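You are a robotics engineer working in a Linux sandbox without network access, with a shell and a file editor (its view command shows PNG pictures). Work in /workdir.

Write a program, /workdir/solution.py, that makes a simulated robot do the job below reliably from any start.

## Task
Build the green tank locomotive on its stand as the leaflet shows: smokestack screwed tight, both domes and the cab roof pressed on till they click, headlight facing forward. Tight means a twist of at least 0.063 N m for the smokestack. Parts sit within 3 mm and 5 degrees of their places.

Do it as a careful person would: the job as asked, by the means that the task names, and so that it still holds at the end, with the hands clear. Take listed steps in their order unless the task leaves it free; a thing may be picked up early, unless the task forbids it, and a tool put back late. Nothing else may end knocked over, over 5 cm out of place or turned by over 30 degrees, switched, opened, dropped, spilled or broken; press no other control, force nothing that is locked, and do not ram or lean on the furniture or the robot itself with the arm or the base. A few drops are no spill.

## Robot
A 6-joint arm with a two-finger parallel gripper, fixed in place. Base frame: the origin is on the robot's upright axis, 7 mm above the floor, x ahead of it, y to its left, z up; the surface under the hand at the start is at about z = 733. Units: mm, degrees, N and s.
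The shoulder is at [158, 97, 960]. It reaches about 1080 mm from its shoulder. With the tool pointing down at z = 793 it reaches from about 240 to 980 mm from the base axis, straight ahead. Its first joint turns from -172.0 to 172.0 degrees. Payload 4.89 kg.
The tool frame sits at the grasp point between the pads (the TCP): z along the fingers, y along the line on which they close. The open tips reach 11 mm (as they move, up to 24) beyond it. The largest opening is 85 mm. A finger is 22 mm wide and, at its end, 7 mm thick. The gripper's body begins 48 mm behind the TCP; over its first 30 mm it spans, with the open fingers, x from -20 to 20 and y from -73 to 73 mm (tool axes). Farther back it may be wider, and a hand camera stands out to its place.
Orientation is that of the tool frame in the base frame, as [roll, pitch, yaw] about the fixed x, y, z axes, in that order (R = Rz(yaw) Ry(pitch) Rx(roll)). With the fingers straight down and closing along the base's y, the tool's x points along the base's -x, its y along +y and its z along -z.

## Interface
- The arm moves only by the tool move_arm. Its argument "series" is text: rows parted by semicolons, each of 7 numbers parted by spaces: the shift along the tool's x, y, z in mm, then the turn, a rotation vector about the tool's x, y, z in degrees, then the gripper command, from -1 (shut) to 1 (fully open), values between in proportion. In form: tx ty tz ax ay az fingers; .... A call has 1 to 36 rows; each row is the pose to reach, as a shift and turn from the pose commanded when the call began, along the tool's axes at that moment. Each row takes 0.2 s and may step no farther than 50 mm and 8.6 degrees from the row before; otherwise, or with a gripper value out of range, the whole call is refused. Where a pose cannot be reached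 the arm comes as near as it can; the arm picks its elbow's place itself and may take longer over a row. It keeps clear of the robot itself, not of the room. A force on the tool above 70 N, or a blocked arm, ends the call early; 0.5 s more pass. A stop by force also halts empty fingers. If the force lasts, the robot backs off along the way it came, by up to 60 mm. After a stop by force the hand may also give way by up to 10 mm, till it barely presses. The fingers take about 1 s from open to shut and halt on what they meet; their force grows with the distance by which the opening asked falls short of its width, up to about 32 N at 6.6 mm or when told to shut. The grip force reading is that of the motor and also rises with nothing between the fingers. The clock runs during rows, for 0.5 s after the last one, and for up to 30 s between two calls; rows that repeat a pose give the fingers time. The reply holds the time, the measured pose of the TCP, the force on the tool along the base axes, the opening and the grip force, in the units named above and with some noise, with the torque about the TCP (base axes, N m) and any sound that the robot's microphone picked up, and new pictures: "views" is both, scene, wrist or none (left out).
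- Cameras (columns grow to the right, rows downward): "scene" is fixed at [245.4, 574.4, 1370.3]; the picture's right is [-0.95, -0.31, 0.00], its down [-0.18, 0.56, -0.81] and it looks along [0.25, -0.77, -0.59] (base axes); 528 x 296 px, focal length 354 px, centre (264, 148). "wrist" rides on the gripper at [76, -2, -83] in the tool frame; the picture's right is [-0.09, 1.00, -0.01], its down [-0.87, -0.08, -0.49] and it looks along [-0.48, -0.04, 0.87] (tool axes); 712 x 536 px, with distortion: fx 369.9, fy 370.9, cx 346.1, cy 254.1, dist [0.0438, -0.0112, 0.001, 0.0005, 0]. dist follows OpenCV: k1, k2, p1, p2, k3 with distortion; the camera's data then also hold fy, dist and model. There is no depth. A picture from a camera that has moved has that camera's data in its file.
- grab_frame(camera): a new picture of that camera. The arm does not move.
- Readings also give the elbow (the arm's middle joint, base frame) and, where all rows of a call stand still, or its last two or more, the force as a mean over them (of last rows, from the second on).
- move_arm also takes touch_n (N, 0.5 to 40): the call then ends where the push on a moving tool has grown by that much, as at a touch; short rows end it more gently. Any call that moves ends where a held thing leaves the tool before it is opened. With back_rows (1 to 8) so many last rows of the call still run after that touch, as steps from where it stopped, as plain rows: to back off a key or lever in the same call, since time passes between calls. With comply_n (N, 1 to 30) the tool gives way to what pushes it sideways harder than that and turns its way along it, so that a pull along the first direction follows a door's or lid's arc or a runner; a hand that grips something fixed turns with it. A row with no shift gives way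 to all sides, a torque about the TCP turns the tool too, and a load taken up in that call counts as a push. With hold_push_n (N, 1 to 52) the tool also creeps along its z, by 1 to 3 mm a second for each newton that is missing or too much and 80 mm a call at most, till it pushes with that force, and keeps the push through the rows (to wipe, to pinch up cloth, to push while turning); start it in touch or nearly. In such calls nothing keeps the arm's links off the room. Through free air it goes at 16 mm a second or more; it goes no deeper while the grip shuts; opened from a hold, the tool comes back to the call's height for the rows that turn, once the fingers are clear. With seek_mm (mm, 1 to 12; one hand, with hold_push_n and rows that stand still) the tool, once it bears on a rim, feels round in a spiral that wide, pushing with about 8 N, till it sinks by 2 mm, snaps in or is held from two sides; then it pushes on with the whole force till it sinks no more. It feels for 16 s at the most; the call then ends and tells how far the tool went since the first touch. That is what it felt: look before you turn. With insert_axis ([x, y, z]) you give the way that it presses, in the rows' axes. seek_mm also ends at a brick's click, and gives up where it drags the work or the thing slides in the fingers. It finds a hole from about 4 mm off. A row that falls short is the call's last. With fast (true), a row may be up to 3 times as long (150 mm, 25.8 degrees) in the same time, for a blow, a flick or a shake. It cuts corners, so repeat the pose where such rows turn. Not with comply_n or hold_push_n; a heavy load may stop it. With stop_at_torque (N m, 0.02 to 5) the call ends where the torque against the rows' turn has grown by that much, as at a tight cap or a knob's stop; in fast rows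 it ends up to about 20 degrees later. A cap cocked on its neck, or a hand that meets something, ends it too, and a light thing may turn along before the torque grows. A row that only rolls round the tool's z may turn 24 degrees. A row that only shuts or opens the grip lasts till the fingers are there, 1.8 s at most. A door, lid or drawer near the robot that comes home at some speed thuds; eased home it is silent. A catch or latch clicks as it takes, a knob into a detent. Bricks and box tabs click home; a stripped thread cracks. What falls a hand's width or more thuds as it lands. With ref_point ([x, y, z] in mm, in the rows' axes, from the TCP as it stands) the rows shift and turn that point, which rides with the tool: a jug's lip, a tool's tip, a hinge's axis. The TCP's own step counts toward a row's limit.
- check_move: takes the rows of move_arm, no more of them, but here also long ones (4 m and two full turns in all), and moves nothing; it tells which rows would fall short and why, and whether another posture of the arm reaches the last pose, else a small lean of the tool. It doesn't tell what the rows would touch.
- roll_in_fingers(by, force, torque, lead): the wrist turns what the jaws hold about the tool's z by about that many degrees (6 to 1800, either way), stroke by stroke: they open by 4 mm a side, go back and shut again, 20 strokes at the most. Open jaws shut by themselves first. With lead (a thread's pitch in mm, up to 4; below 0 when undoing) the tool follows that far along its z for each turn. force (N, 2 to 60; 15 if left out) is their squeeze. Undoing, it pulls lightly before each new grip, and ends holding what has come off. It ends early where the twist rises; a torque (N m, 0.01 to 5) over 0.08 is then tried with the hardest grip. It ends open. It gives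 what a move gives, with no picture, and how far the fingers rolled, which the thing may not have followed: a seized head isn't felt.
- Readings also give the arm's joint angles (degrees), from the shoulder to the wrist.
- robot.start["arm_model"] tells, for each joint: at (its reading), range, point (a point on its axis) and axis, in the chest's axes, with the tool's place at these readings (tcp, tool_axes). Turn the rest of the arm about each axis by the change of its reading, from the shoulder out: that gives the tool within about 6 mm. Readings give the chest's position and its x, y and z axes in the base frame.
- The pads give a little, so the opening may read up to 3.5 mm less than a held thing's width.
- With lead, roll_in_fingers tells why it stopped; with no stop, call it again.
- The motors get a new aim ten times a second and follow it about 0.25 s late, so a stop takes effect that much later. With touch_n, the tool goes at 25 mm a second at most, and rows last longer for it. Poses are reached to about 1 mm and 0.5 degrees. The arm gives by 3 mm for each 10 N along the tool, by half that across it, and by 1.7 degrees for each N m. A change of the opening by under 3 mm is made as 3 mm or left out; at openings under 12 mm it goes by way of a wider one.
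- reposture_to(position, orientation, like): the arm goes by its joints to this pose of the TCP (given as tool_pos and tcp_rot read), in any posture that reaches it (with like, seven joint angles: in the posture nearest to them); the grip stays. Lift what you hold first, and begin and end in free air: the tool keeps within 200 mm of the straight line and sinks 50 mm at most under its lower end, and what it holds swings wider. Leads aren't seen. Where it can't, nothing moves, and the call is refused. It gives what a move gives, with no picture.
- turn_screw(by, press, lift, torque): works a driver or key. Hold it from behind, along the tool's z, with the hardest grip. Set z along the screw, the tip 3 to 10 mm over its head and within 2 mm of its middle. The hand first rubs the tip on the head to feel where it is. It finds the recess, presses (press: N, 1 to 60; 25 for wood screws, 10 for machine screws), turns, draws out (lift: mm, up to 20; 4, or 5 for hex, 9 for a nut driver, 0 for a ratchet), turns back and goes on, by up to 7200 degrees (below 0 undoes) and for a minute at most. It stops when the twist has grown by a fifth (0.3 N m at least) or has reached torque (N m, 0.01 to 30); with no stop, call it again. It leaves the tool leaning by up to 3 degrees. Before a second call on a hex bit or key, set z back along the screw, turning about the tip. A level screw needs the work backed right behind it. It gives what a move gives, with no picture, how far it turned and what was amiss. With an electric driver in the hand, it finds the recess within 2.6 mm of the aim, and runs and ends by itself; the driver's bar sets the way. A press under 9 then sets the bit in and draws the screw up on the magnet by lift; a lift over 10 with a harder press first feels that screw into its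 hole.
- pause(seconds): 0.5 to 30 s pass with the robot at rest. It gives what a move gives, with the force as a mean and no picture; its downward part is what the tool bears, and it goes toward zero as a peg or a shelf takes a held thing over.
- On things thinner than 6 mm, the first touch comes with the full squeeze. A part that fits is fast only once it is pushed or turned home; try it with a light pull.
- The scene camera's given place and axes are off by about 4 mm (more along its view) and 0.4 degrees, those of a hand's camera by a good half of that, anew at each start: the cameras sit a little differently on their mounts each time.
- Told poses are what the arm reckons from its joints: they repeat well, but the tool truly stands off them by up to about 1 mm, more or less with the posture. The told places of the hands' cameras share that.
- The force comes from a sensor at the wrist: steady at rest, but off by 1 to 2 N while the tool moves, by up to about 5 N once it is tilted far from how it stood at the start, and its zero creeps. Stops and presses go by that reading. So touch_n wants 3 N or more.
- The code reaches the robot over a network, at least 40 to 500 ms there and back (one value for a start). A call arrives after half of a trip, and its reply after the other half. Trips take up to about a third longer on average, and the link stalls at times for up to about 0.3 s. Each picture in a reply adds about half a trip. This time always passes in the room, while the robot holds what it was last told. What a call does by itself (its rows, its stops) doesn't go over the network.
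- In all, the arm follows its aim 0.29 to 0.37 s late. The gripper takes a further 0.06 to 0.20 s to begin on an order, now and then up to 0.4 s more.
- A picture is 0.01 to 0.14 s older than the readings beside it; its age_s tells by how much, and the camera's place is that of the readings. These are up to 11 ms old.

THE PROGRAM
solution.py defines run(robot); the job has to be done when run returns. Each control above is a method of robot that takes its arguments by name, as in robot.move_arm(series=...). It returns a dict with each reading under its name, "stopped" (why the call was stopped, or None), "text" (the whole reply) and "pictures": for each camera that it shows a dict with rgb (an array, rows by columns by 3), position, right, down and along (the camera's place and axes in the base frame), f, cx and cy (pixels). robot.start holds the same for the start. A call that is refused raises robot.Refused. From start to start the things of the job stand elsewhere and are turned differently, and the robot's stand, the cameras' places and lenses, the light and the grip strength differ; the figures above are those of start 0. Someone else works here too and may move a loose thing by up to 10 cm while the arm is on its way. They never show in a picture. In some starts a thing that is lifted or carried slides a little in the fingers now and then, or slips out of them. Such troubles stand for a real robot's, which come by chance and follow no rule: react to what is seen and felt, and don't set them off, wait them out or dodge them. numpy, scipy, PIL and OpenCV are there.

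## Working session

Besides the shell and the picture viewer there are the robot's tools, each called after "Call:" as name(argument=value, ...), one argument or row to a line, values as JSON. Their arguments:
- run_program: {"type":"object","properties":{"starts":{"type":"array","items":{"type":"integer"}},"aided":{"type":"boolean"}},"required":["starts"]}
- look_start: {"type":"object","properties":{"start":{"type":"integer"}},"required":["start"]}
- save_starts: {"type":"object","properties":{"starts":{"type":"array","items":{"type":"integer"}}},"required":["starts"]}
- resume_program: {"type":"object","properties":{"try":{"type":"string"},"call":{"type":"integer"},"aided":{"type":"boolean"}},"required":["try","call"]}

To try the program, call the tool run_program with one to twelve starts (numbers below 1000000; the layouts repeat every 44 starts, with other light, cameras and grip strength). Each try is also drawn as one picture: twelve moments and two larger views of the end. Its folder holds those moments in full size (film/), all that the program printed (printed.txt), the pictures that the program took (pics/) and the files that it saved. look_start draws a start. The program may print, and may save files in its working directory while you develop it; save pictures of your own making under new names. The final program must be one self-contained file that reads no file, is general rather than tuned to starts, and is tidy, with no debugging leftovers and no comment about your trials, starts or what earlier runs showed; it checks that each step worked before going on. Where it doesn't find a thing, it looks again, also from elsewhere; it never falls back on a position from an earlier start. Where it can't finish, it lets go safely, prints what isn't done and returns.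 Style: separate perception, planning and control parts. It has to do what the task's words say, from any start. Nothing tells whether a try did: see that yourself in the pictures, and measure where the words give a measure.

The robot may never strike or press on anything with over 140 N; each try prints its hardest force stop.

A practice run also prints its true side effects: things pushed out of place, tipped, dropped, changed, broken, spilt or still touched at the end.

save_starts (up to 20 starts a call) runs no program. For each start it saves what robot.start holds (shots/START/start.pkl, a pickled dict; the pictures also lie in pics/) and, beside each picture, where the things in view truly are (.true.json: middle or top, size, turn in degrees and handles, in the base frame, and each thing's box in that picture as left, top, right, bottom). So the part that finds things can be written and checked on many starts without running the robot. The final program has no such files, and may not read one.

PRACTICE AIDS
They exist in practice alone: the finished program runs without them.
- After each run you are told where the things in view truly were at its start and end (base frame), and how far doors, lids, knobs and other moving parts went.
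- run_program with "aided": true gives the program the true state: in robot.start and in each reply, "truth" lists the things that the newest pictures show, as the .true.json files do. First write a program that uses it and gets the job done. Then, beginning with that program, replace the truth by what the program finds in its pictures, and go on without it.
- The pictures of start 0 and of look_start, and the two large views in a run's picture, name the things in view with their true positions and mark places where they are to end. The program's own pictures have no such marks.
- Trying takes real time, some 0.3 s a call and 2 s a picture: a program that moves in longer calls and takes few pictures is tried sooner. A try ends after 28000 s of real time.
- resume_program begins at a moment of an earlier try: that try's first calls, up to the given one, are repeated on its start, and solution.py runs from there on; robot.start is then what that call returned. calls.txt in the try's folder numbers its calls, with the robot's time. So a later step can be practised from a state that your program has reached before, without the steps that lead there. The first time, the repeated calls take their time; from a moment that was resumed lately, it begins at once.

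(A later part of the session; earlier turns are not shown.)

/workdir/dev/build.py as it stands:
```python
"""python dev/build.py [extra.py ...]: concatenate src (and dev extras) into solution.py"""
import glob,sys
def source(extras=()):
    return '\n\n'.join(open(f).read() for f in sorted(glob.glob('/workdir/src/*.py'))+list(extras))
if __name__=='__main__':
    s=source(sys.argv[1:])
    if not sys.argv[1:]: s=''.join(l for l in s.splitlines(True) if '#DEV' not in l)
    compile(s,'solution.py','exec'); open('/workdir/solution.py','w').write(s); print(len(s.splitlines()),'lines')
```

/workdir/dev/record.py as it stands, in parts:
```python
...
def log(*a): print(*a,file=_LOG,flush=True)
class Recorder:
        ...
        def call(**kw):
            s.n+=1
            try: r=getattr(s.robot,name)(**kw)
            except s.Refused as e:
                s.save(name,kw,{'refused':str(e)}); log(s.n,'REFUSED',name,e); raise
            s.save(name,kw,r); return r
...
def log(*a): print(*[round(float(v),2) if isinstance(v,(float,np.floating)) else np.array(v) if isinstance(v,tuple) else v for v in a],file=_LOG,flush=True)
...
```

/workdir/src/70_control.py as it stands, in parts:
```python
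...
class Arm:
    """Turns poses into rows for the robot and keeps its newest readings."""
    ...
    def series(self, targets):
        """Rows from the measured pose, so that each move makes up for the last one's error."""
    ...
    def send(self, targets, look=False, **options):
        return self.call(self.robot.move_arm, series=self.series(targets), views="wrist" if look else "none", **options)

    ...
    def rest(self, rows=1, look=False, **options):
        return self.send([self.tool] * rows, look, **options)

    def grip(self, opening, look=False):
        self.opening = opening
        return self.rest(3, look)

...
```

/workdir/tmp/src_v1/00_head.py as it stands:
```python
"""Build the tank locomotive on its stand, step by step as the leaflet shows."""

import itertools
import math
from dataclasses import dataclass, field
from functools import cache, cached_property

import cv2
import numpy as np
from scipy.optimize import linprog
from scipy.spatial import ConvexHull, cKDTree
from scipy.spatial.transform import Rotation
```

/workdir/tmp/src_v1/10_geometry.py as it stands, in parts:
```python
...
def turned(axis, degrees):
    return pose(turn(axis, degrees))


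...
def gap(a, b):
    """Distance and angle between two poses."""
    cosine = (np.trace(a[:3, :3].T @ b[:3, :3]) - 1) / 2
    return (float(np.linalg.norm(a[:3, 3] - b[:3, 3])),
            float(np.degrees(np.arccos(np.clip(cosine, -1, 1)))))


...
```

```bash
cd /workdir && cut -c1-250 runs/019_start4/log.txt
```

```text
    [('smokestack', [618.0, -394.0, 844.0], -180.0), ('locomotive frame stand', [579.0, -440.0, 775.0], -130.0)]
7 0.07 1004.1 780.0 5 None [618.1, -394.3, 863.2] [0.0, -0.13, 0.0]
    [('smokestack', [618.0, -395.0, 843.0], 119.0), ('locomotive frame stand', [579.0, -440.0, 775.0], -130.0)]
7 0.07 1034.0 300.0 3 None [617.8, -394.4, 862.9] [0.03, -0.02, 0.0]
    [('smokestack', [618.0, -395.0, 842.0], 179.0), ('locomotive frame stand', [579.0, -440.0, 775.0], -130.0)]
7 0.07 1050.5 29.0 2 the twist at the wrist rose to the torque asked for [617.7, -394.0, 863.0] [0.09, -0.07, 0.02]
    [('smokestack', [618.0, -394.0, 842.0], 141.0), ('locomotive frame stand', [579.0, -440.0, 775.0], -130.0)]
7 0.1 1064.7 1.0 2 the twist at the wrist rose to the torque asked for [618.1, -393.4, 863.3] [0.07, -0.08, 0.01]
    [('smokestack', [618.0, -394.0, 842.0], 137.0), ('locomotive frame stand', [576.0, -436.0, 775.0], -135.0)]
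7 0.1 1079.2 1.0 2 the twist at the wrist rose to the torque asked for [618.4, -393.9, 863.4] [0.02, -0.09, 0.01]
    [('smokestack', [618.0, -393.0, 842.0], 129.0), ('locomotive frame stand', [570.0, -429.0, 775.0], -144.0)]
END 11 793.79
```

```bash
cd /workdir && cat > dev/exp_roll.py <<'E'
def _run(robot):
    arm=Arm(robot,None); arm.opening=arm.width
    def tr():
        r=robot.move_arm(series=arm.series([arm.tool]),views='both'); log('   ',[(o['name'],o['centre'],o.get('turn',o.get('yaw'))) for o in r.get('truth',[]) if o['name'] in('smokestack','locomotive frame stand','green boiler')])
    def trial():
        arm.grip(15.4-4); a=arm.tool; log('grip',arm.width,arm.reading['ft_torque'],arm.force)
        r=arm.send([a@turned(Z,0.7*k) for k in range(1,31)],stop_at_torque=0.09); log('trial',gap(a,arm.tool),r['stopped'],r['ft_torque'],[arm.rest(3)['ft_torque'][2] for _ in range(4)])
        arm.grip(24); log('open',[arm.rest(3)['ft_torque'][2] for _ in range(4)]); tr(); arm.send([a@turned(Z,10),a,a])
    tr()
    for force,torque,by in [(9,0.075,900)]+[(9,0.075,300)]*4:
        r=arm.call(robot.roll_in_fingers,by=by,force=force,torque=torque,lead=0.9); arm.opening=arm.width
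        log(force,torque,r['time_s'],r['fingers rolled'],r['strokes'],r['stopped'],r['tool_pos'],r['ft_torque'],r['joint angles']); tr(); trial()
        if r['stopped']: break
    trial()
E
python dev/build.py dev/record.py dev/exp_roll.py
```

```text
2230 lines
```

```bash
cd /workdir && ls && wc -l src/*.py dev/*.py solution.py && ls runs | tail -20 && cat dev/exp_roll.py
```

```text
dev
pics
runs
shots
solution.py
src
start0
tmp
    13 src/00_head.py
   225 src/10_geometry.py
   219 src/20_kit.py
    33 src/25_hand.py
   233 src/30_perception.py
   243 src/35_site.py
   255 src/40_parts.py
    60 src/45_tracking.py
    76 src/50_kinematics.py
   270 src/55_planning.py
   135 src/70_control.py
   366 src/80_job.py
     8 dev/build.py
    90 dev/bundle.py
    63 dev/collect.py
    24 dev/collect2.py
    60 dev/env.py
    20 dev/exp_replay.py
    14 dev/exp_roll.py
    40 dev/findboard.py
    42 dev/lib0.py
    13 dev/loc.py
    27 dev/ortho.py
   114 dev/perc_old.py
    11 dev/pics.py
    62 dev/record.py
   129 dev/shapes_p.py
     9 dev/slid.py
    14 dev/stuck.py
    20 dev/t1.py
     6 dev/t10.py
    13 dev/t11.py
     9 dev/t12.py
    17 dev/t2.py
    12 dev/t3.py
    15 dev/t4.py
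    11 dev/t5.py
    36 dev/t6.py
    24 dev/t7.py
    13 dev/t8.py
    17 dev/t9.py
    37 dev/view0.py
  2230 solution.py
  5328 total
011_start2
012_start16
012_start2
013_start16
014_start16
015_start16
016_start16
016_start2
017_start0
017_start1
017_start10
017_start3
017_start4
017_start5
017_start6
017_start7
017_start8
017_start9
018_start10
019_start4
def _run(robot):
    arm=Arm(robot,None); arm.opening=arm.width
    def tr():
        r=robot.move_arm(series=arm.series([arm.tool]),views='both'); log('   ',[(o['name'],o['centre'],o.get('turn',o.get('yaw'))) for o in r.get('truth',[]) if o['name'] in('smokestack','locomotive frame stand','green boiler')])
    def trial():
        arm.grip(15.4-4); a=arm.tool; log('grip',arm.width,arm.reading['ft_torque'],arm.force)
        r=arm.send([a@turned(Z,0.7*k) for k in range(1,31)],stop_at_torque=0.09); log('trial',gap(a,arm.tool),r['stopped'],r['ft_torque'],[arm.rest(3)['ft_torque'][2] for _ in range(4)])
        arm.grip(24); log('open',[arm.rest(3)['ft_torque'][2] for _ in range(4)]); tr(); arm.send([a@turned(Z,10),a,a])
    tr()
    for force,torque,by in [(9,0.075,900)]+[(9,0.075,300)]*4:
        r=arm.call(robot.roll_in_fingers,by=by,force=force,torque=torque,lead=0.9); arm.opening=arm.width
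        log(force,torque,r['time_s'],r['fingers rolled'],r['strokes'],r['stopped'],r['tool_pos'],r['ft_torque'],r['joint angles']); tr(); trial()
        if r['stopped']: break
    trial()
```

```bash
cd /workdir && cat src/00_head.py src/10_geometry.py src/20_kit.py src/25_hand.py
```

```text
"""Build the tank locomotive on its stand, step by step as the leaflet shows."""

import contextlib
import itertools
import math
from dataclasses import dataclass, field
from functools import cache, cached_property

import cv2
import numpy as np
from scipy.optimize import linprog
from scipy.spatial import ConvexHull, cKDTree
from scipy.spatial.transform import Rotation
# ======================================================================================
# Geometry: poses and bodies made of convex solids (mm, degrees)
# ======================================================================================

X, Y, Z = AXES = np.eye(3)


def unit(v):
    v = np.asarray(v, float)
    return v / np.maximum(np.linalg.norm(v, axis=-1, keepdims=True), 1e-12)


def turn(axis, degrees):
    """Rotation matrix about a unit axis."""
    return cv2.Rodrigues(np.radians(np.asarray(axis, float) * degrees))[0]


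def turn_vector(rotation):
    return Rotation.from_matrix(rotation).as_rotvec(degrees=True)


def pose(rotation=None, position=(0, 0, 0)):
    result = np.eye(4)
    if rotation is not None:
        result[:3, :3] = rotation
    result[:3, 3] = position
    return result


def poses(positions, turn_vectors):
    result = np.tile(np.eye(4), (len(positions), 1, 1))
    result[:, :3, :3] = Rotation.from_rotvec(turn_vectors, degrees=True).as_matrix()
    result[:, :3, 3] = positions
    return result


def shift(x=0.0, y=0.0, z=0.0):
    return pose(None, (x, y, z))


def turned(axis, degrees):
    return pose(turn(axis, degrees))


def inverse(frame):
    return pose(frame[:3, :3].T, -frame[:3, :3].T @ frame[:3, 3])


def carry(frame, points):
    """Points of a frame (or of each of several), in the coordinates that the frame is given in."""
    origin = frame[:3, 3] if frame.ndim == 2 else frame[:, None, :3, 3]
    return np.asarray(points) @ frame[..., :3, :3].swapaxes(-1, -2) + origin


def angle_between(a, b):
    return float(np.degrees(np.arccos(np.clip(unit(a) @ unit(b), -1, 1))))


def swing(a, b):
    """The least rotation that takes direction a to direction b."""
    axis = np.cross(a, b)
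    if np.linalg.norm(axis) < 1e-9:
        axis = np.cross(a, X if abs(unit(a)[0]) < 0.9 else Y)
    return turn(unit(axis), angle_between(a, b))


def gap(a, b):
    """Distance and angle between two poses."""
    cosine = (np.trace(a[:3, :3].T @ b[:3, :3]) - 1) / 2
    return (float(np.linalg.norm(a[:3, 3] - b[:3, 3])),
            float(np.degrees(np.arccos(np.clip(cosine, -1, 1)))))


def nudged(frame, step, pivot):
    """A pose after a step: a shift, and a turn (radians) about a pivot."""
    rotation = cv2.Rodrigues(np.asarray(step[3:], float))[0]
    return pose(rotation @ frame[:3, :3], pivot + step[:3] + rotation @ (frame[:3, 3] - pivot))


def step_between(a, b, point=(0, 0, 0)):
    """The step that takes pose a to pose b, with one of their own points as the pivot."""
    return np.append(carry(b, point) - carry(a, point), np.radians(turn_vector(b[:3, :3] @ a[:3, :3].T)))


def grid(xs, ys, z):
    """Level points, in rows along x."""
    return np.stack([*np.meshgrid(xs, ys), np.full((len(ys), len(xs)), z)], axis=-1)


def ramp(value, zero, one):
    return np.clip((value - zero) / (one - zero), 0, 1)


def wrap(degrees):
    return (degrees + 180.0) % 360.0 - 180.0


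def heading(v):
    return math.degrees(math.atan2(v[1], v[0]))


def climb(score, spread, rounds=10, count=100):
    """The numbers near zero that score best, and their score (the cross-entropy method)."""
    noise = np.random.default_rng(0).standard_normal((rounds, count, len(spread)))
    best = mean = np.zeros(len(spread))
    covariance = np.diag(np.square(spread))
    for draws in noise:
        trials = np.vstack([best, mean + draws @ np.linalg.cholesky(covariance).T])
        scores = score(trials)
        elite = trials[np.argsort(-scores)[:count // 7]]
        covariance = 0.3 * covariance + 0.7 * (elite - mean).T @ (elite - mean) / len(elite)
        best, mean = elite[0], elite.mean(axis=0)
    return best, float(scores.max())


@dataclass
class Solid:
    """A convex piece. A smooth one shows its facets' edges only in its outline."""
    material: int
    corners: np.ndarray
    smooth: bool = False


def span(middle, half):
    return middle - half, middle + half


def box(material, xs, ys, zs, bevel=None):
    """A box; bevel = (at low x, at high x, at both y, height) draws its top in."""
    xs, ys, zs = (span(0, v) if np.isscalar(v) else v for v in (xs, ys, zs))
    if bevel is None:
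        return Solid(material, np.array(list(itertools.product(xs, ys, zs)), float))
    low, high, side, height = bevel
    lower = itertools.product(xs, ys, (zs[0], zs[1] - height))
    top = itertools.product((xs[0] + low, xs[1] - high), (ys[0] + side, ys[1] - side), zs[1:])
    return Solid(material, np.array([*lower, *top], float))


def lathe(material, axis, centre, profile, facets=24):
    """A turned solid along axis 0, 1 or 2; profile lists (place along the axis, radius)."""
    angles = (np.arange(facets) + 0.5) * 2 * np.pi / facets
    circle = np.column_stack([np.cos(angles), np.sin(angles)]) * (1 + (np.pi / facets) ** 2 / 4)
    rings = [np.insert(circle * radius + centre, axis, at, axis=1) for at, radius in profile]
    return Solid(material, np.vstack(rings), smooth=True)


def rod(material, axis, centre, ends, radius, facets=24):
    return lathe(material, axis, centre, [(at, radius) for at in ends], facets)


def mirrored(axis, *solids):
    """The solids together with their mirror images."""
    flip = 1 - 2 * AXES[axis]
    return [*solids, *(Solid(s.material, s.corners * flip, s.smooth) for s in solids)]


class Body:
    """A rigid thing: a union of convex solids, with points sampled along their edges."""

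    def __init__(self, solids, scale=1.0, spacing=2.0):
        self.solids = [Solid(s.material, s.corners * scale, s.smooth) for s in solids]
        self.corners = np.vstack([s.corners for s in self.solids])
        self.low, self.high = self.corners.min(axis=0), self.corners.max(axis=0)
        self.centre = (self.low + self.high) / 2
        self.radius = float(np.linalg.norm(self.corners - self.centre, axis=1).max())
        self.spacing = spacing
        self.hulls = [ConvexHull(s.corners) for s in self.solids]
        self.planes = [np.unique(h.equations.round(6), axis=0).astype(np.float32) for h in self.hulls]
        self.bounds = np.array([(s.corners.min(axis=0), s.corners.max(axis=0)) for s in self.solids])

    @cached_property
    def edges(self):
        """Edge samples: end corners, share of the way, length, both faces' normals, sharpness."""
        samples, first = [], 0
        for solid, hull in zip(self.solids, self.hulls):
            normals = hull.equations[:, :3]
            for face, k in np.argwhere(hull.neighbors > np.arange(len(normals))[:, None]):
                a, b = normals[face], normals[hull.neighbors[face, k]]
                i, j = np.delete(hull.simplices[face], k) + first
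                length = np.linalg.norm(self.corners[i] - self.corners[j])
                if a @ b > 0.9999 or length < 0.7:
                    continue
                count = math.ceil(length / self.spacing)
                sharp = a @ b < (0.7 if solid.smooth else 0.95)
                samples += [((i, j), (n + 0.5) / count, length / count, (a, b), sharp)
                            for n in range(count)]
            first += len(solid.corners)
        return [np.array(column) for column in zip(*samples)]

    def cast(self, origins, directions):
        """Depth, material (-1 where nothing is hit) and surface normal for each ray."""
        directions = np.asarray(directions, np.float32)
        origins = np.broadcast_to(np.asarray(origins, np.float32), directions.shape)
        depth = np.full(len(directions), np.inf, np.float32)
        material, normal = np.full(len(directions), -1), np.zeros_like(directions)
        enter, leave = -np.inf, np.inf
        bounds = self.bounds.astype(np.float32)
        for k in range(3):
            rate = 1 / (directions[:, k] + np.float32(1e-12))
            a, b = ((bounds[:, side, k, None] - origins[:, k]) * rate for side in (0, 1))
            enter, leave = np.maximum(enter, np.minimum(a, b)), np.minimum(leave, np.maximum(a, b))
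        for solid, planes, near in zip(self.solids, self.planes, enter <= leave):
            rays = np.flatnonzero(near)
            if not len(rays):
                continue
            slope = planes[:, :3] @ directions[rays].T + np.float32(1e-12)
            meet = -(planes[:, :3] @ origins[rays].T + planes[:, 3:]) / slope
            front = np.where(slope < 0, meet, -np.inf)
            hit = front.max(axis=0)
            good = (hit < np.where(slope > 0, meet, np.inf).min(axis=0)) & (hit > 0) & (hit < depth[rays])
            rays = rays[good]
            depth[rays], material[rays] = hit[good], solid.material
            normal[rays] = planes[front[:, good].argmax(axis=0), :3]
        return depth, material, normal

    @cached_property
    def wire(self):
        """A thin set of points along all edges, for collision checks."""
        ends, share = self.edges[:2]
        points = self.corners[ends[:, 0]] * (1 - share[:, None]) + self.corners[ends[:, 1]] * share[:, None]
        return points[np.unique(np.floor(points / self.spacing), axis=0, return_index=True)[1]]

    def distance(self, points):
        """A lower bound of each point's distance from the body, negative inside."""
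        return np.min([(p[:, :3] @ points.T + p[:, 3:]).max(axis=0) for p in self.planes], axis=0)
# ======================================================================================
# The kit: shapes, grips and the leaflet's steps (nominal sizes; x forward, z up)
# ======================================================================================

GREEN, BLACK, BRASS, RED, STEEL, GREY, COPPER, SPOKES, COAL, BROWN, MAT, PLY, WOOD, PAPER = range(14)

AXLES, MOTOR_X, NOTCH_X, REAR_PEG_X, FRONT_PEG_X = (-32, 4, 40), -14, 71, -57, 52
TANK_X, TANK_Y, BUNKER_X = -2, 23.5, -87
STEAM_X, SAND_X, STACK_X, LAMP_X, BOILER_TOP = -34, 2, 38, 56, 37.7
BOARD_HALF, BOARD_Y, BOARD_THICKNESS, BOARD_RIM = (400, 155), 50, 9.2, 4
CHOCK_XS, CHOCK_YS = (154, 174, 216, 236, 278, 298), (-82, -38)
LEAFLET_HALF, LEAFLET_HEIGHT, LEAFLET_SLOPE = 210, 297, 62.5


def stand_solids():
    """The stand with the frame on it; its origin lies on the kit's board."""
    half, floor, top, end, slot, pocket = 13.85, 29, 48, 91.3, 2.85, 8.2

    def block(start, stop, leads=(2, 2)):
        return box(BLACK, (start, stop), half, (floor, top), (*leads, 2, 3))

    rear, middle, front = AXLES
    return [
        box(BROWN, 118, 38, (1.5, 10)), box(BLACK, end, half, (22, floor)),
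        block(-end, rear - slot, (0, 2)), block(rear + slot, MOTOR_X - pocket),
        block(MOTOR_X + pocket, middle - slot), block(middle + slot, front - slot),
        block(front + slot, NOTCH_X - 10, (2, 0)), block(NOTCH_X + 10, end, (2, 0)),
        box(BLACK, span(MOTOR_X, pocket), pocket, (floor, 36.4)),
        box(BLACK, span(NOTCH_X, 10), half, (floor, 36)),
        box(BRASS, span(REAR_PEG_X, 8), 5, (top, 59), (1.2, 1.2, 1.2, 2)),
        box(BRASS, span(FRONT_PEG_X, 3.5), 5, (top, 59), (1.2, 1.2, 1.2, 2)),
        *mirrored(1, box(STEEL, 116, span(17.1, 0.9), (14, 16.7)),
                  box(BLACK, span(MOTOR_X, pocket + 1), (pocket, half), (floor, top), (0, 0, 2, 3)))]


def board_solids():
    """The kit's board with its chocks, in the stand's frame."""
    return [box(MAT, BOARD_HALF[0], span(BOARD_Y, BOARD_HALF[1]), (-BOARD_THICKNESS, 0)),
            *(box(PLY, span(x, 4), CHOCK_YS, (0, 5)) for x in CHOCK_XS)]


def wheelset_solids():
    """Its origin lies in the middle of the axle."""
    return [rod(STEEL, 1, (0, 0), (-14.5, 14.5), 2.4, 16), *mirrored(
        1, rod(STEEL, 1, (0, 0), (14.5, 15.2), 15.2, 32), rod(STEEL, 1, (0, 0), (15.2, 19), 13.9, 32),
        rod(BLACK, 1, (0, 0), (14.4, 14.5), 11.7), rod(SPOKES, 1, (0, 0), (19, 19.1), 11.7))]


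def motor_solids():
    return [box(BLACK, 8, 8, (1.2, 12)), box(BLACK, 6.8, 6.8, (0, 1.2)),
            rod(STEEL, 2, (0, 0), (12, 30), 7.75), rod(BRASS, 2, (0, 0), (30, 35), 6.3)]


def cylinder_solids():
    return [box(BLACK, 9.6, 15, (10, 20)), *mirrored(
        1, box(BLACK, 9.2, (15, 26.2), (9.3, 18.2)), rod(GREEN, 0, (22.2, 6.6), (-9.8, 9.8), 5.8),
        rod(BRASS, 0, (22.2, 6.6), (-10.1, 10.1), 5, 16))]


def running_board_solids():
    half, end, beam, plate, rib, lead = 29, 98, 94.2, (12, 16), (16, 22), (1, 1, 1, 1.6)
    holes = [(span(REAR_PEG_X, 8.3), 5.3), (span(MOTOR_X, 8.7), 8.7), (span(FRONT_PEG_X, 3.8), 5.3)]
    stops = [-end, *(x for xs, _ in holes for x in xs), end]
    return [
        *(box(BLACK, stops[k:k + 2], half, plate) for k in range(0, 8, 2)),
        *mirrored(1, *(box(BLACK, xs, (y, half), plate) for xs, y in holes),
                  box(RED, beam, (half - 1.5, half), (8.4, 12)),
                  box(BRASS, span(TANK_X, 12), span(TANK_Y, 2.2), rib, lead)),
        *mirrored(0, box(RED, (beam, end), half, (0, 12)), box(BLACK, (end, 105.7), 2.8, (4, 8.4))),
        box(BRASS, span(BUNKER_X, 2.8), 10, rib, lead)]


def tank_solids():
    line = 0.45
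    return [box(GREEN, 28, 5.5, (0, 26.8)), rod(BRASS, 2, (0, 0), (26.8, 29.3), 3.4, 16),
            *(box(BRASS, 24.8, 5.52, span(z, line)) for z in (3.25, 23.8)),
            *mirrored(0, box(BRASS, span(24.8, line), 5.52, (3.25, 23.8)))]


def boiler_solids():
    axis, radius, back, smokebox, front, top = (0, 20), 16.6, -63, 32, 60, BOILER_TOP
    peg = [(top, 3), (43.3, 3), (44.5, 2)]
    return [
        rod(GREEN, 0, axis, (back, smokebox), radius, 32), box(GREEN, (back, -29), radius, (0, 20)),
        rod(BLACK, 0, axis, (smokebox, front), 17, 32),
        *(rod(BRASS, 0, axis, span(x, 0.6), 16.8, 32) for x in (-28, -12, 16, 31.2)),
        box(BLACK, (19, 33), 10, (0, 8)), box(BLACK, (36, 54), 11, (0, 8)),
        rod(BRASS, 2, (STEAM_X, 0), (31, top), 10), lathe(BRASS, 2, (STEAM_X, 0), peg, 16),
        rod(GREEN, 2, (SAND_X, 0), (32, top), 8.5), lathe(BRASS, 2, (SAND_X, 0), peg, 16),
        rod(BLACK, 2, (STACK_X, 0), (33, top), 8),
        lathe(STEEL, 2, (STACK_X, 0), [(top, 2), (44.8, 2), (46, 1)], 12),
        box(BLACK, span(LAMP_X, 6), 6, (34, top)),
        box(BRASS, span(LAMP_X, 2.4), 2.4, (top, 43.9), (0.7, 0.7, 0.7, 1.2))]


def cab_solids():
    x, y, wall, walls, porthole = 19, 28, 2.5, (4, 46), (19, 38)
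    return [
        *mirrored(0, box(BLACK, (8.3, x), y, (0, 4)), box(GREEN, (x - wall, x), y, walls), *mirrored(
            1, rod(BRASS, 0, porthole, (x, x + 0.1), 4.8, 16),
            rod(BLACK, 0, porthole, (x, x + 0.2), 3.8, 16))),
        *mirrored(1, box(BLACK, 8.3, (5.3, y), (0, 4)), box(GREEN, x - wall, (y - wall, y), walls),
                  box(BRASS, 12, (y, y + 0.1), (27, 42)), box(BLACK, 10.8, (y, y + 0.2), (28.2, 40.8)))]


def bunker_solids():
    return [box(GREEN, 9.5, 26, (0, 23.8)), box(COAL, 6, 23, (23.8, 24.4))]


def stack_solids():
    return [lathe(BLACK, 2, (0, 0), [(0, 7.6), (2.5, 7)]), rod(BLACK, 2, (0, 0), (2.5, 20.3), 7),
            rod(COPPER, 2, (0, 0), (20.3, 23.3), 8.3), rod(BLACK, 2, (0, 0), (23.3, 23.4), 5.3)]


def dome_solids(material, radius, shoulder, height):
    cap = [(shoulder + (height - shoulder) * math.sin(a), radius * math.cos(a))
           for a in np.radians([0, 18, 36, 54, 70, 84])]
    return [lathe(material, 2, (0, 0), [(0, radius + 0.5), *cap])]


def headlight_solids():
    return [box(RED, 6, 6, (0, 13.7)), rod(BRASS, 2, (0, 0), (13.7, 16.6), 2.1, 12),
            rod(BRASS, 0, (0, 7.9), (6, 7.8), 4.8), rod(STEEL, 0, (0, 7.9), (7.8, 8.1), 4.1, 16)]


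def roof_solids():
    x, y, under, eave, crown = 21, 29.5, 5, 9.8, 15
    arch = [(v * y, eave + (crown - eave) * (1 - v * v)) for v in np.linspace(-1, 1, 13)]
    section = [(-y, under), (y, under), *arch]
    return [Solid(GREY, np.array([(end, *yz) for end in (-x, x) for yz in section]), smooth=True),
            box(GREY, 16.4, 25.4, (0, under)), box(GREY, 6, 6, (crown - 0.2, crown + 0.9))]


@dataclass(frozen=True)
class Grip:
    """Where the pads may take a part: the axis they close along, and the box that lies between them."""
    axis: int
    centre: tuple
    half: tuple
    cost: float = 0.0


@dataclass(frozen=True, eq=False)
class Kind:
    """A kind of part. rests lists which of its directions may point up, the usual one first."""
    name: str
    solids: list
    turns: int              # how many headings look and fit alike
    rests: tuple
    grips: tuple
    spin: int = None        # the axis about which it is round


WHEELSET = Kind("wheelset", wheelset_solids(), 2, (Z, Y), spin=1, grips=(
    Grip(1, (0, 0, 1), (7, 19, 7)), *(Grip(0, (0, y, 0), (14.6, 2, 0), 10) for y in (16.7, -16.7))))
MOTOR = Kind("motor", motor_solids(), 4, (Z, X, -Z), (
    Grip(1, (0, 0, 23.5), (0, 7.8, 6.5)), Grip(1, (0, 0, 8), (6, 8, 4), 4), Grip(2, (0, 0, 17.5), (4, 4, 17.5), 4)))
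CYLINDERS = Kind("cylinder block", cylinder_solids(), 2, (Z, X, -Z), (
    Grip(1, (0, 0, 6.6), (8, 28.5, 0)), Grip(1, (0, 0, 14.5), (8, 26.4, 3.5), 5),
    *(Grip(0, (0, y, 15), (9.6, 8, 4), 4 + abs(y) / 6) for y in (0, 15, -15))))
RUNNING_BOARD = Kind("running board", running_board_solids(), 1, (Z, -Z, Y, -Y), tuple(
    Grip(1, (x, 0, 12), (9, 29, 4), 0.06 * abs(x)) for x in (0, 15, -15, 30, -30, 45, -45)))
TANK = Kind("side tank", tank_solids(), 2, (Z, Y, -Z, X), (
    *(Grip(1, (x, 0, 20), (9, 5.5, 6), 0.1 * abs(x)) for x in (0, 8, -8, 16, -16)),
    Grip(0, (0, 0, 18), (28, 5, 7), 1), *(Grip(2, (x, 0, 13.4), (9, 4, 13.4), 5) for x in (17, -17))))
BOILER = Kind("boiler", boiler_solids(), 1, (Z, Y, -Y), tuple(
    Grip(1, (x, 0, 20), (9, 16.8, 0), 0.06 * abs(x)) for x in (0, 8, 15, 20, 26, -12, 38)))
CAB = Kind("cab", cab_solids(), 2, (Z, X, Y, -Z), (
    Grip(1, (0, 0, 35.5), (9, 28, 8.5)), Grip(0, (0, 0, 35.5), (19, 9, 8.5), 3),
    Grip(1, (0, 0, 13), (9, 28, 9), 6), Grip(0, (0, 0, 13), (19, 9, 9), 6)))
BUNKER = Kind("coal bunker", bunker_solids(), 2, (Z, X, -Z, Y), (
    Grip(1, (0, 0, 17.5), (7, 26, 5.5)), Grip(1, (0, 0, 7), (7, 26, 5.5), 4), Grip(2, (0, 0, 13), (7, 9, 13), 6),
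    *(Grip(0, (0, y, 16.5), (9.5, 9, 6.5), 3 + abs(y) / 12) for y in (0, 12, -12))))
STACK = Kind("smokestack", stack_solids(), 24, (X, Z, -Z), spin=2, grips=(
    Grip(1, (0, 0, 16.5), (0, 8, 5.5)), Grip(1, (0, 0, 7), (0, 7.3, 5.5), 3), Grip(2, (0, 0, 11.6), (4, 4, 11.6), 4)))
SAND_DOME = Kind("sand dome", dome_solids(GREEN, 7.8, 9, 15.2), 24, (Z, X, -Z), spin=2, grips=(
    Grip(1, (0, 0, 6.5), (0, 8, 2.5)),))
STEAM_DOME = Kind("steam dome", dome_solids(BRASS, 9.4, 12.4, 19.3), 24, (Z, X, -Z), spin=2, grips=(
    Grip(1, (0, 0, 8.2), (0, 9.5, 3.8)),))
HEADLIGHT = Kind("headlight", headlight_solids(), 1, (Z, Y, -Y, X, -X, -Z), (
    Grip(1, (0, 0, 9), (5, 6, 4)), Grip(0, (1, 0, 8), (7, 3, 3), 6)))
ROOF = Kind("cab roof", roof_solids(), 2, (Z, -Z), (Grip(0, (0, 0, 9), (21, 9, 4)), Grip(1, (0, 0, 7), (9, 29.5, 2), 2)))

LARGEST_FIRST = (RUNNING_BOARD, BOILER, CAB, BUNKER, TANK, CYLINDERS, WHEELSET, ROOF, MOTOR, STACK,
                 STEAM_DOME, SAND_DOME, HEADLIGHT)


@dataclass(frozen=True, eq=False)
class Seat:
    """Where a part belongs on its host (the stand, if none), how deep it slips on, what holds it."""
    name: str
    kind: Kind
    host: Kind
    place: tuple
    depth: float
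    fastening: str = None

    @property
    def proud(self):
        """How far the part stands above its place until it is fastened."""
        return {None: 0.0, "click": 1.3, "thread": 2.3}[self.fastening]


LEAFLET = (
    *(Seat(f"{which} wheelset", WHEELSET, None, (x, 0, 31.3), 19)
      for which, x in zip(("rear", "middle", "front"), AXLES)),
    Seat("cylinder block", CYLINDERS, None, (NOTCH_X, 0, 26), 22),
    Seat("motor", MOTOR, None, (MOTOR_X, 0, 36), 12),
    Seat("running board", RUNNING_BOARD, None, (0, 0, 36), 23),
    Seat("left side tank", TANK, RUNNING_BOARD, (TANK_X, TANK_Y, 16), 6),
    Seat("right side tank", TANK, RUNNING_BOARD, (TANK_X, -TANK_Y, 16), 6),
    Seat("boiler", BOILER, None, (26, 0, 52), 29),
    Seat("cab", CAB, None, (REAR_PEG_X, 0, 52), 37),
    Seat("coal bunker", BUNKER, RUNNING_BOARD, (BUNKER_X, 0, 16), 46),
    Seat("smokestack", STACK, BOILER, (STACK_X, 0, BOILER_TOP), 9, "thread"),
    Seat("sand dome", SAND_DOME, BOILER, (SAND_X, 0, BOILER_TOP), 7, "click"),
    Seat("steam dome", STEAM_DOME, BOILER, (STEAM_X, 0, BOILER_TOP), 7, "click"),
    Seat("headlight", HEADLIGHT, BOILER, (LAMP_X, 0, BOILER_TOP), 7),
    Seat("cab roof", ROOF, CAB, (0, 0, 41), 5, "click"))
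# ======================================================================================
# The hand's shape, in the tool's frame
# ======================================================================================

FULL_OPENING = 85.0
PAD_HALF = 11.0
DOWN = np.diag([-1.0, 1.0, -1.0])


def tip_reach(opening):
    """How far the fingertips stand beyond the TCP; they swing forward as they close."""
    return math.sqrt(57.5 ** 2 - (opening / 2 - 5.7) ** 2) - 33.0


def hand_boxes(opening):
    """Low and high corners of boxes round the hand's half at y > 0, from the fingertip back."""
    y, tip = opening / 2, tip_reach(opening)
    return np.array([
        [(-PAD_HALF, y, tip - 38), (PAD_HALF, y + 8, tip)],
        [(-PAD_HALF, y, tip - 38), (PAD_HALF, y + 14, tip - 10)],
        [(-14, y + 6, tip - 45), (14, y + 24, tip - 25)],
        [(-20, y + 1, -64), (20, y + 32, tip - 38)],
        [(-20, max(0, y - 12), -64), (20, y + 32, tip - 48)],
        [(-20, 0, -96), (20, max(68, y + 32), -52)],
        [(-38, 0, -96), (38, 44, -76)],
        [(-44, 0, -230), (44, 44, -96)],
        [(38, 0, -135), (108, 34, -58)]])


def hand_body(opening):
    """As much of the hand as its own camera sees."""
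    solids = [box(BLACK, *zip(low - 0.4, high + 0.4)) for low, high in hand_boxes(opening)[:-2]]
    return Body(mirrored(1, *solids))
```

Call:
resume_program(
  try="017_start4",
  call=291,
  aided=true,
)

```text
start 4: the program ran to its end; ended at 1118 s after 44 calls; force stops 0; side effects: the hand isn't clear of tank loco stack; picture: runs/020_start4/film.png
truly, at the start (base frame, mm): red driving wheelset middle [774.0, -347.0, 761.0], turned 136.0 degrees; red driving wheelset middle [811.0, -200.0, 761.0], turned 27.0 degrees; red driving wheelset middle [698.0, -246.0, 761.0], turned 161.0 degrees; can motor middle [556.0, -231.0, 764.0], turned 46.0 degrees; cylinder block middle [418.0, -330.0, 753.0], turned 76.0 degrees; running board middle [691.0, -128.0, 758.0], turned -19.0 degrees; side tank middle [608.0, -297.0, 760.0], turned 163.0 degrees; side tank middle [582.0, -194.0, 760.0], turned 6.0 degrees; green boiler middle [444.0, -482.0, 769.0], turned -107.0 degrees; green cab middle [360.0, -451.0, 769.0], turned 168.0 degrees; coal bunker middle [345.0, -633.0, 760.0], turned -177.0 degrees; cab roof middle [289.0, -537.0, 755.0], turned 143.0 degrees; smokestack middle [530.0, -351.0, 755.0], turned 157.0 degrees; tank locomotive kit board middle [544.0, -409.0, 746.0], turned -130.0 degrees
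truly, at the end (base frame, mm): running board middle [578.0, -439.0, 791.0], turned -131.0 degrees; side tank middle [561.0, -426.0, 809.0], turned -132.0 degrees; side tank middle [594.0, -455.0, 809.0], turned 50.0 degrees; green boiler middle [594.0, -421.0, 817.0], turned -132.0 degrees; green cab middle [544.0, -480.0, 817.0], turned -131.0 degrees; red headlight middle [598.0, -548.0, 754.0], turned -90.0 degrees; cab roof middle [289.0, -537.0, 755.0], turned 143.0 degrees; smokestack middle [618.0, -395.0, 842.0], turned 138.0 degrees; locomotive frame stand middle [579.0, -439.0, 775.0], turned -131.0 degrees; tank locomotive kit board middle [544.0, -409.0, 746.0], turned -130.0 degrees; tank locomotive leaflet middle [768.0, -619.0, 872.0], turned -137.0 degrees
```

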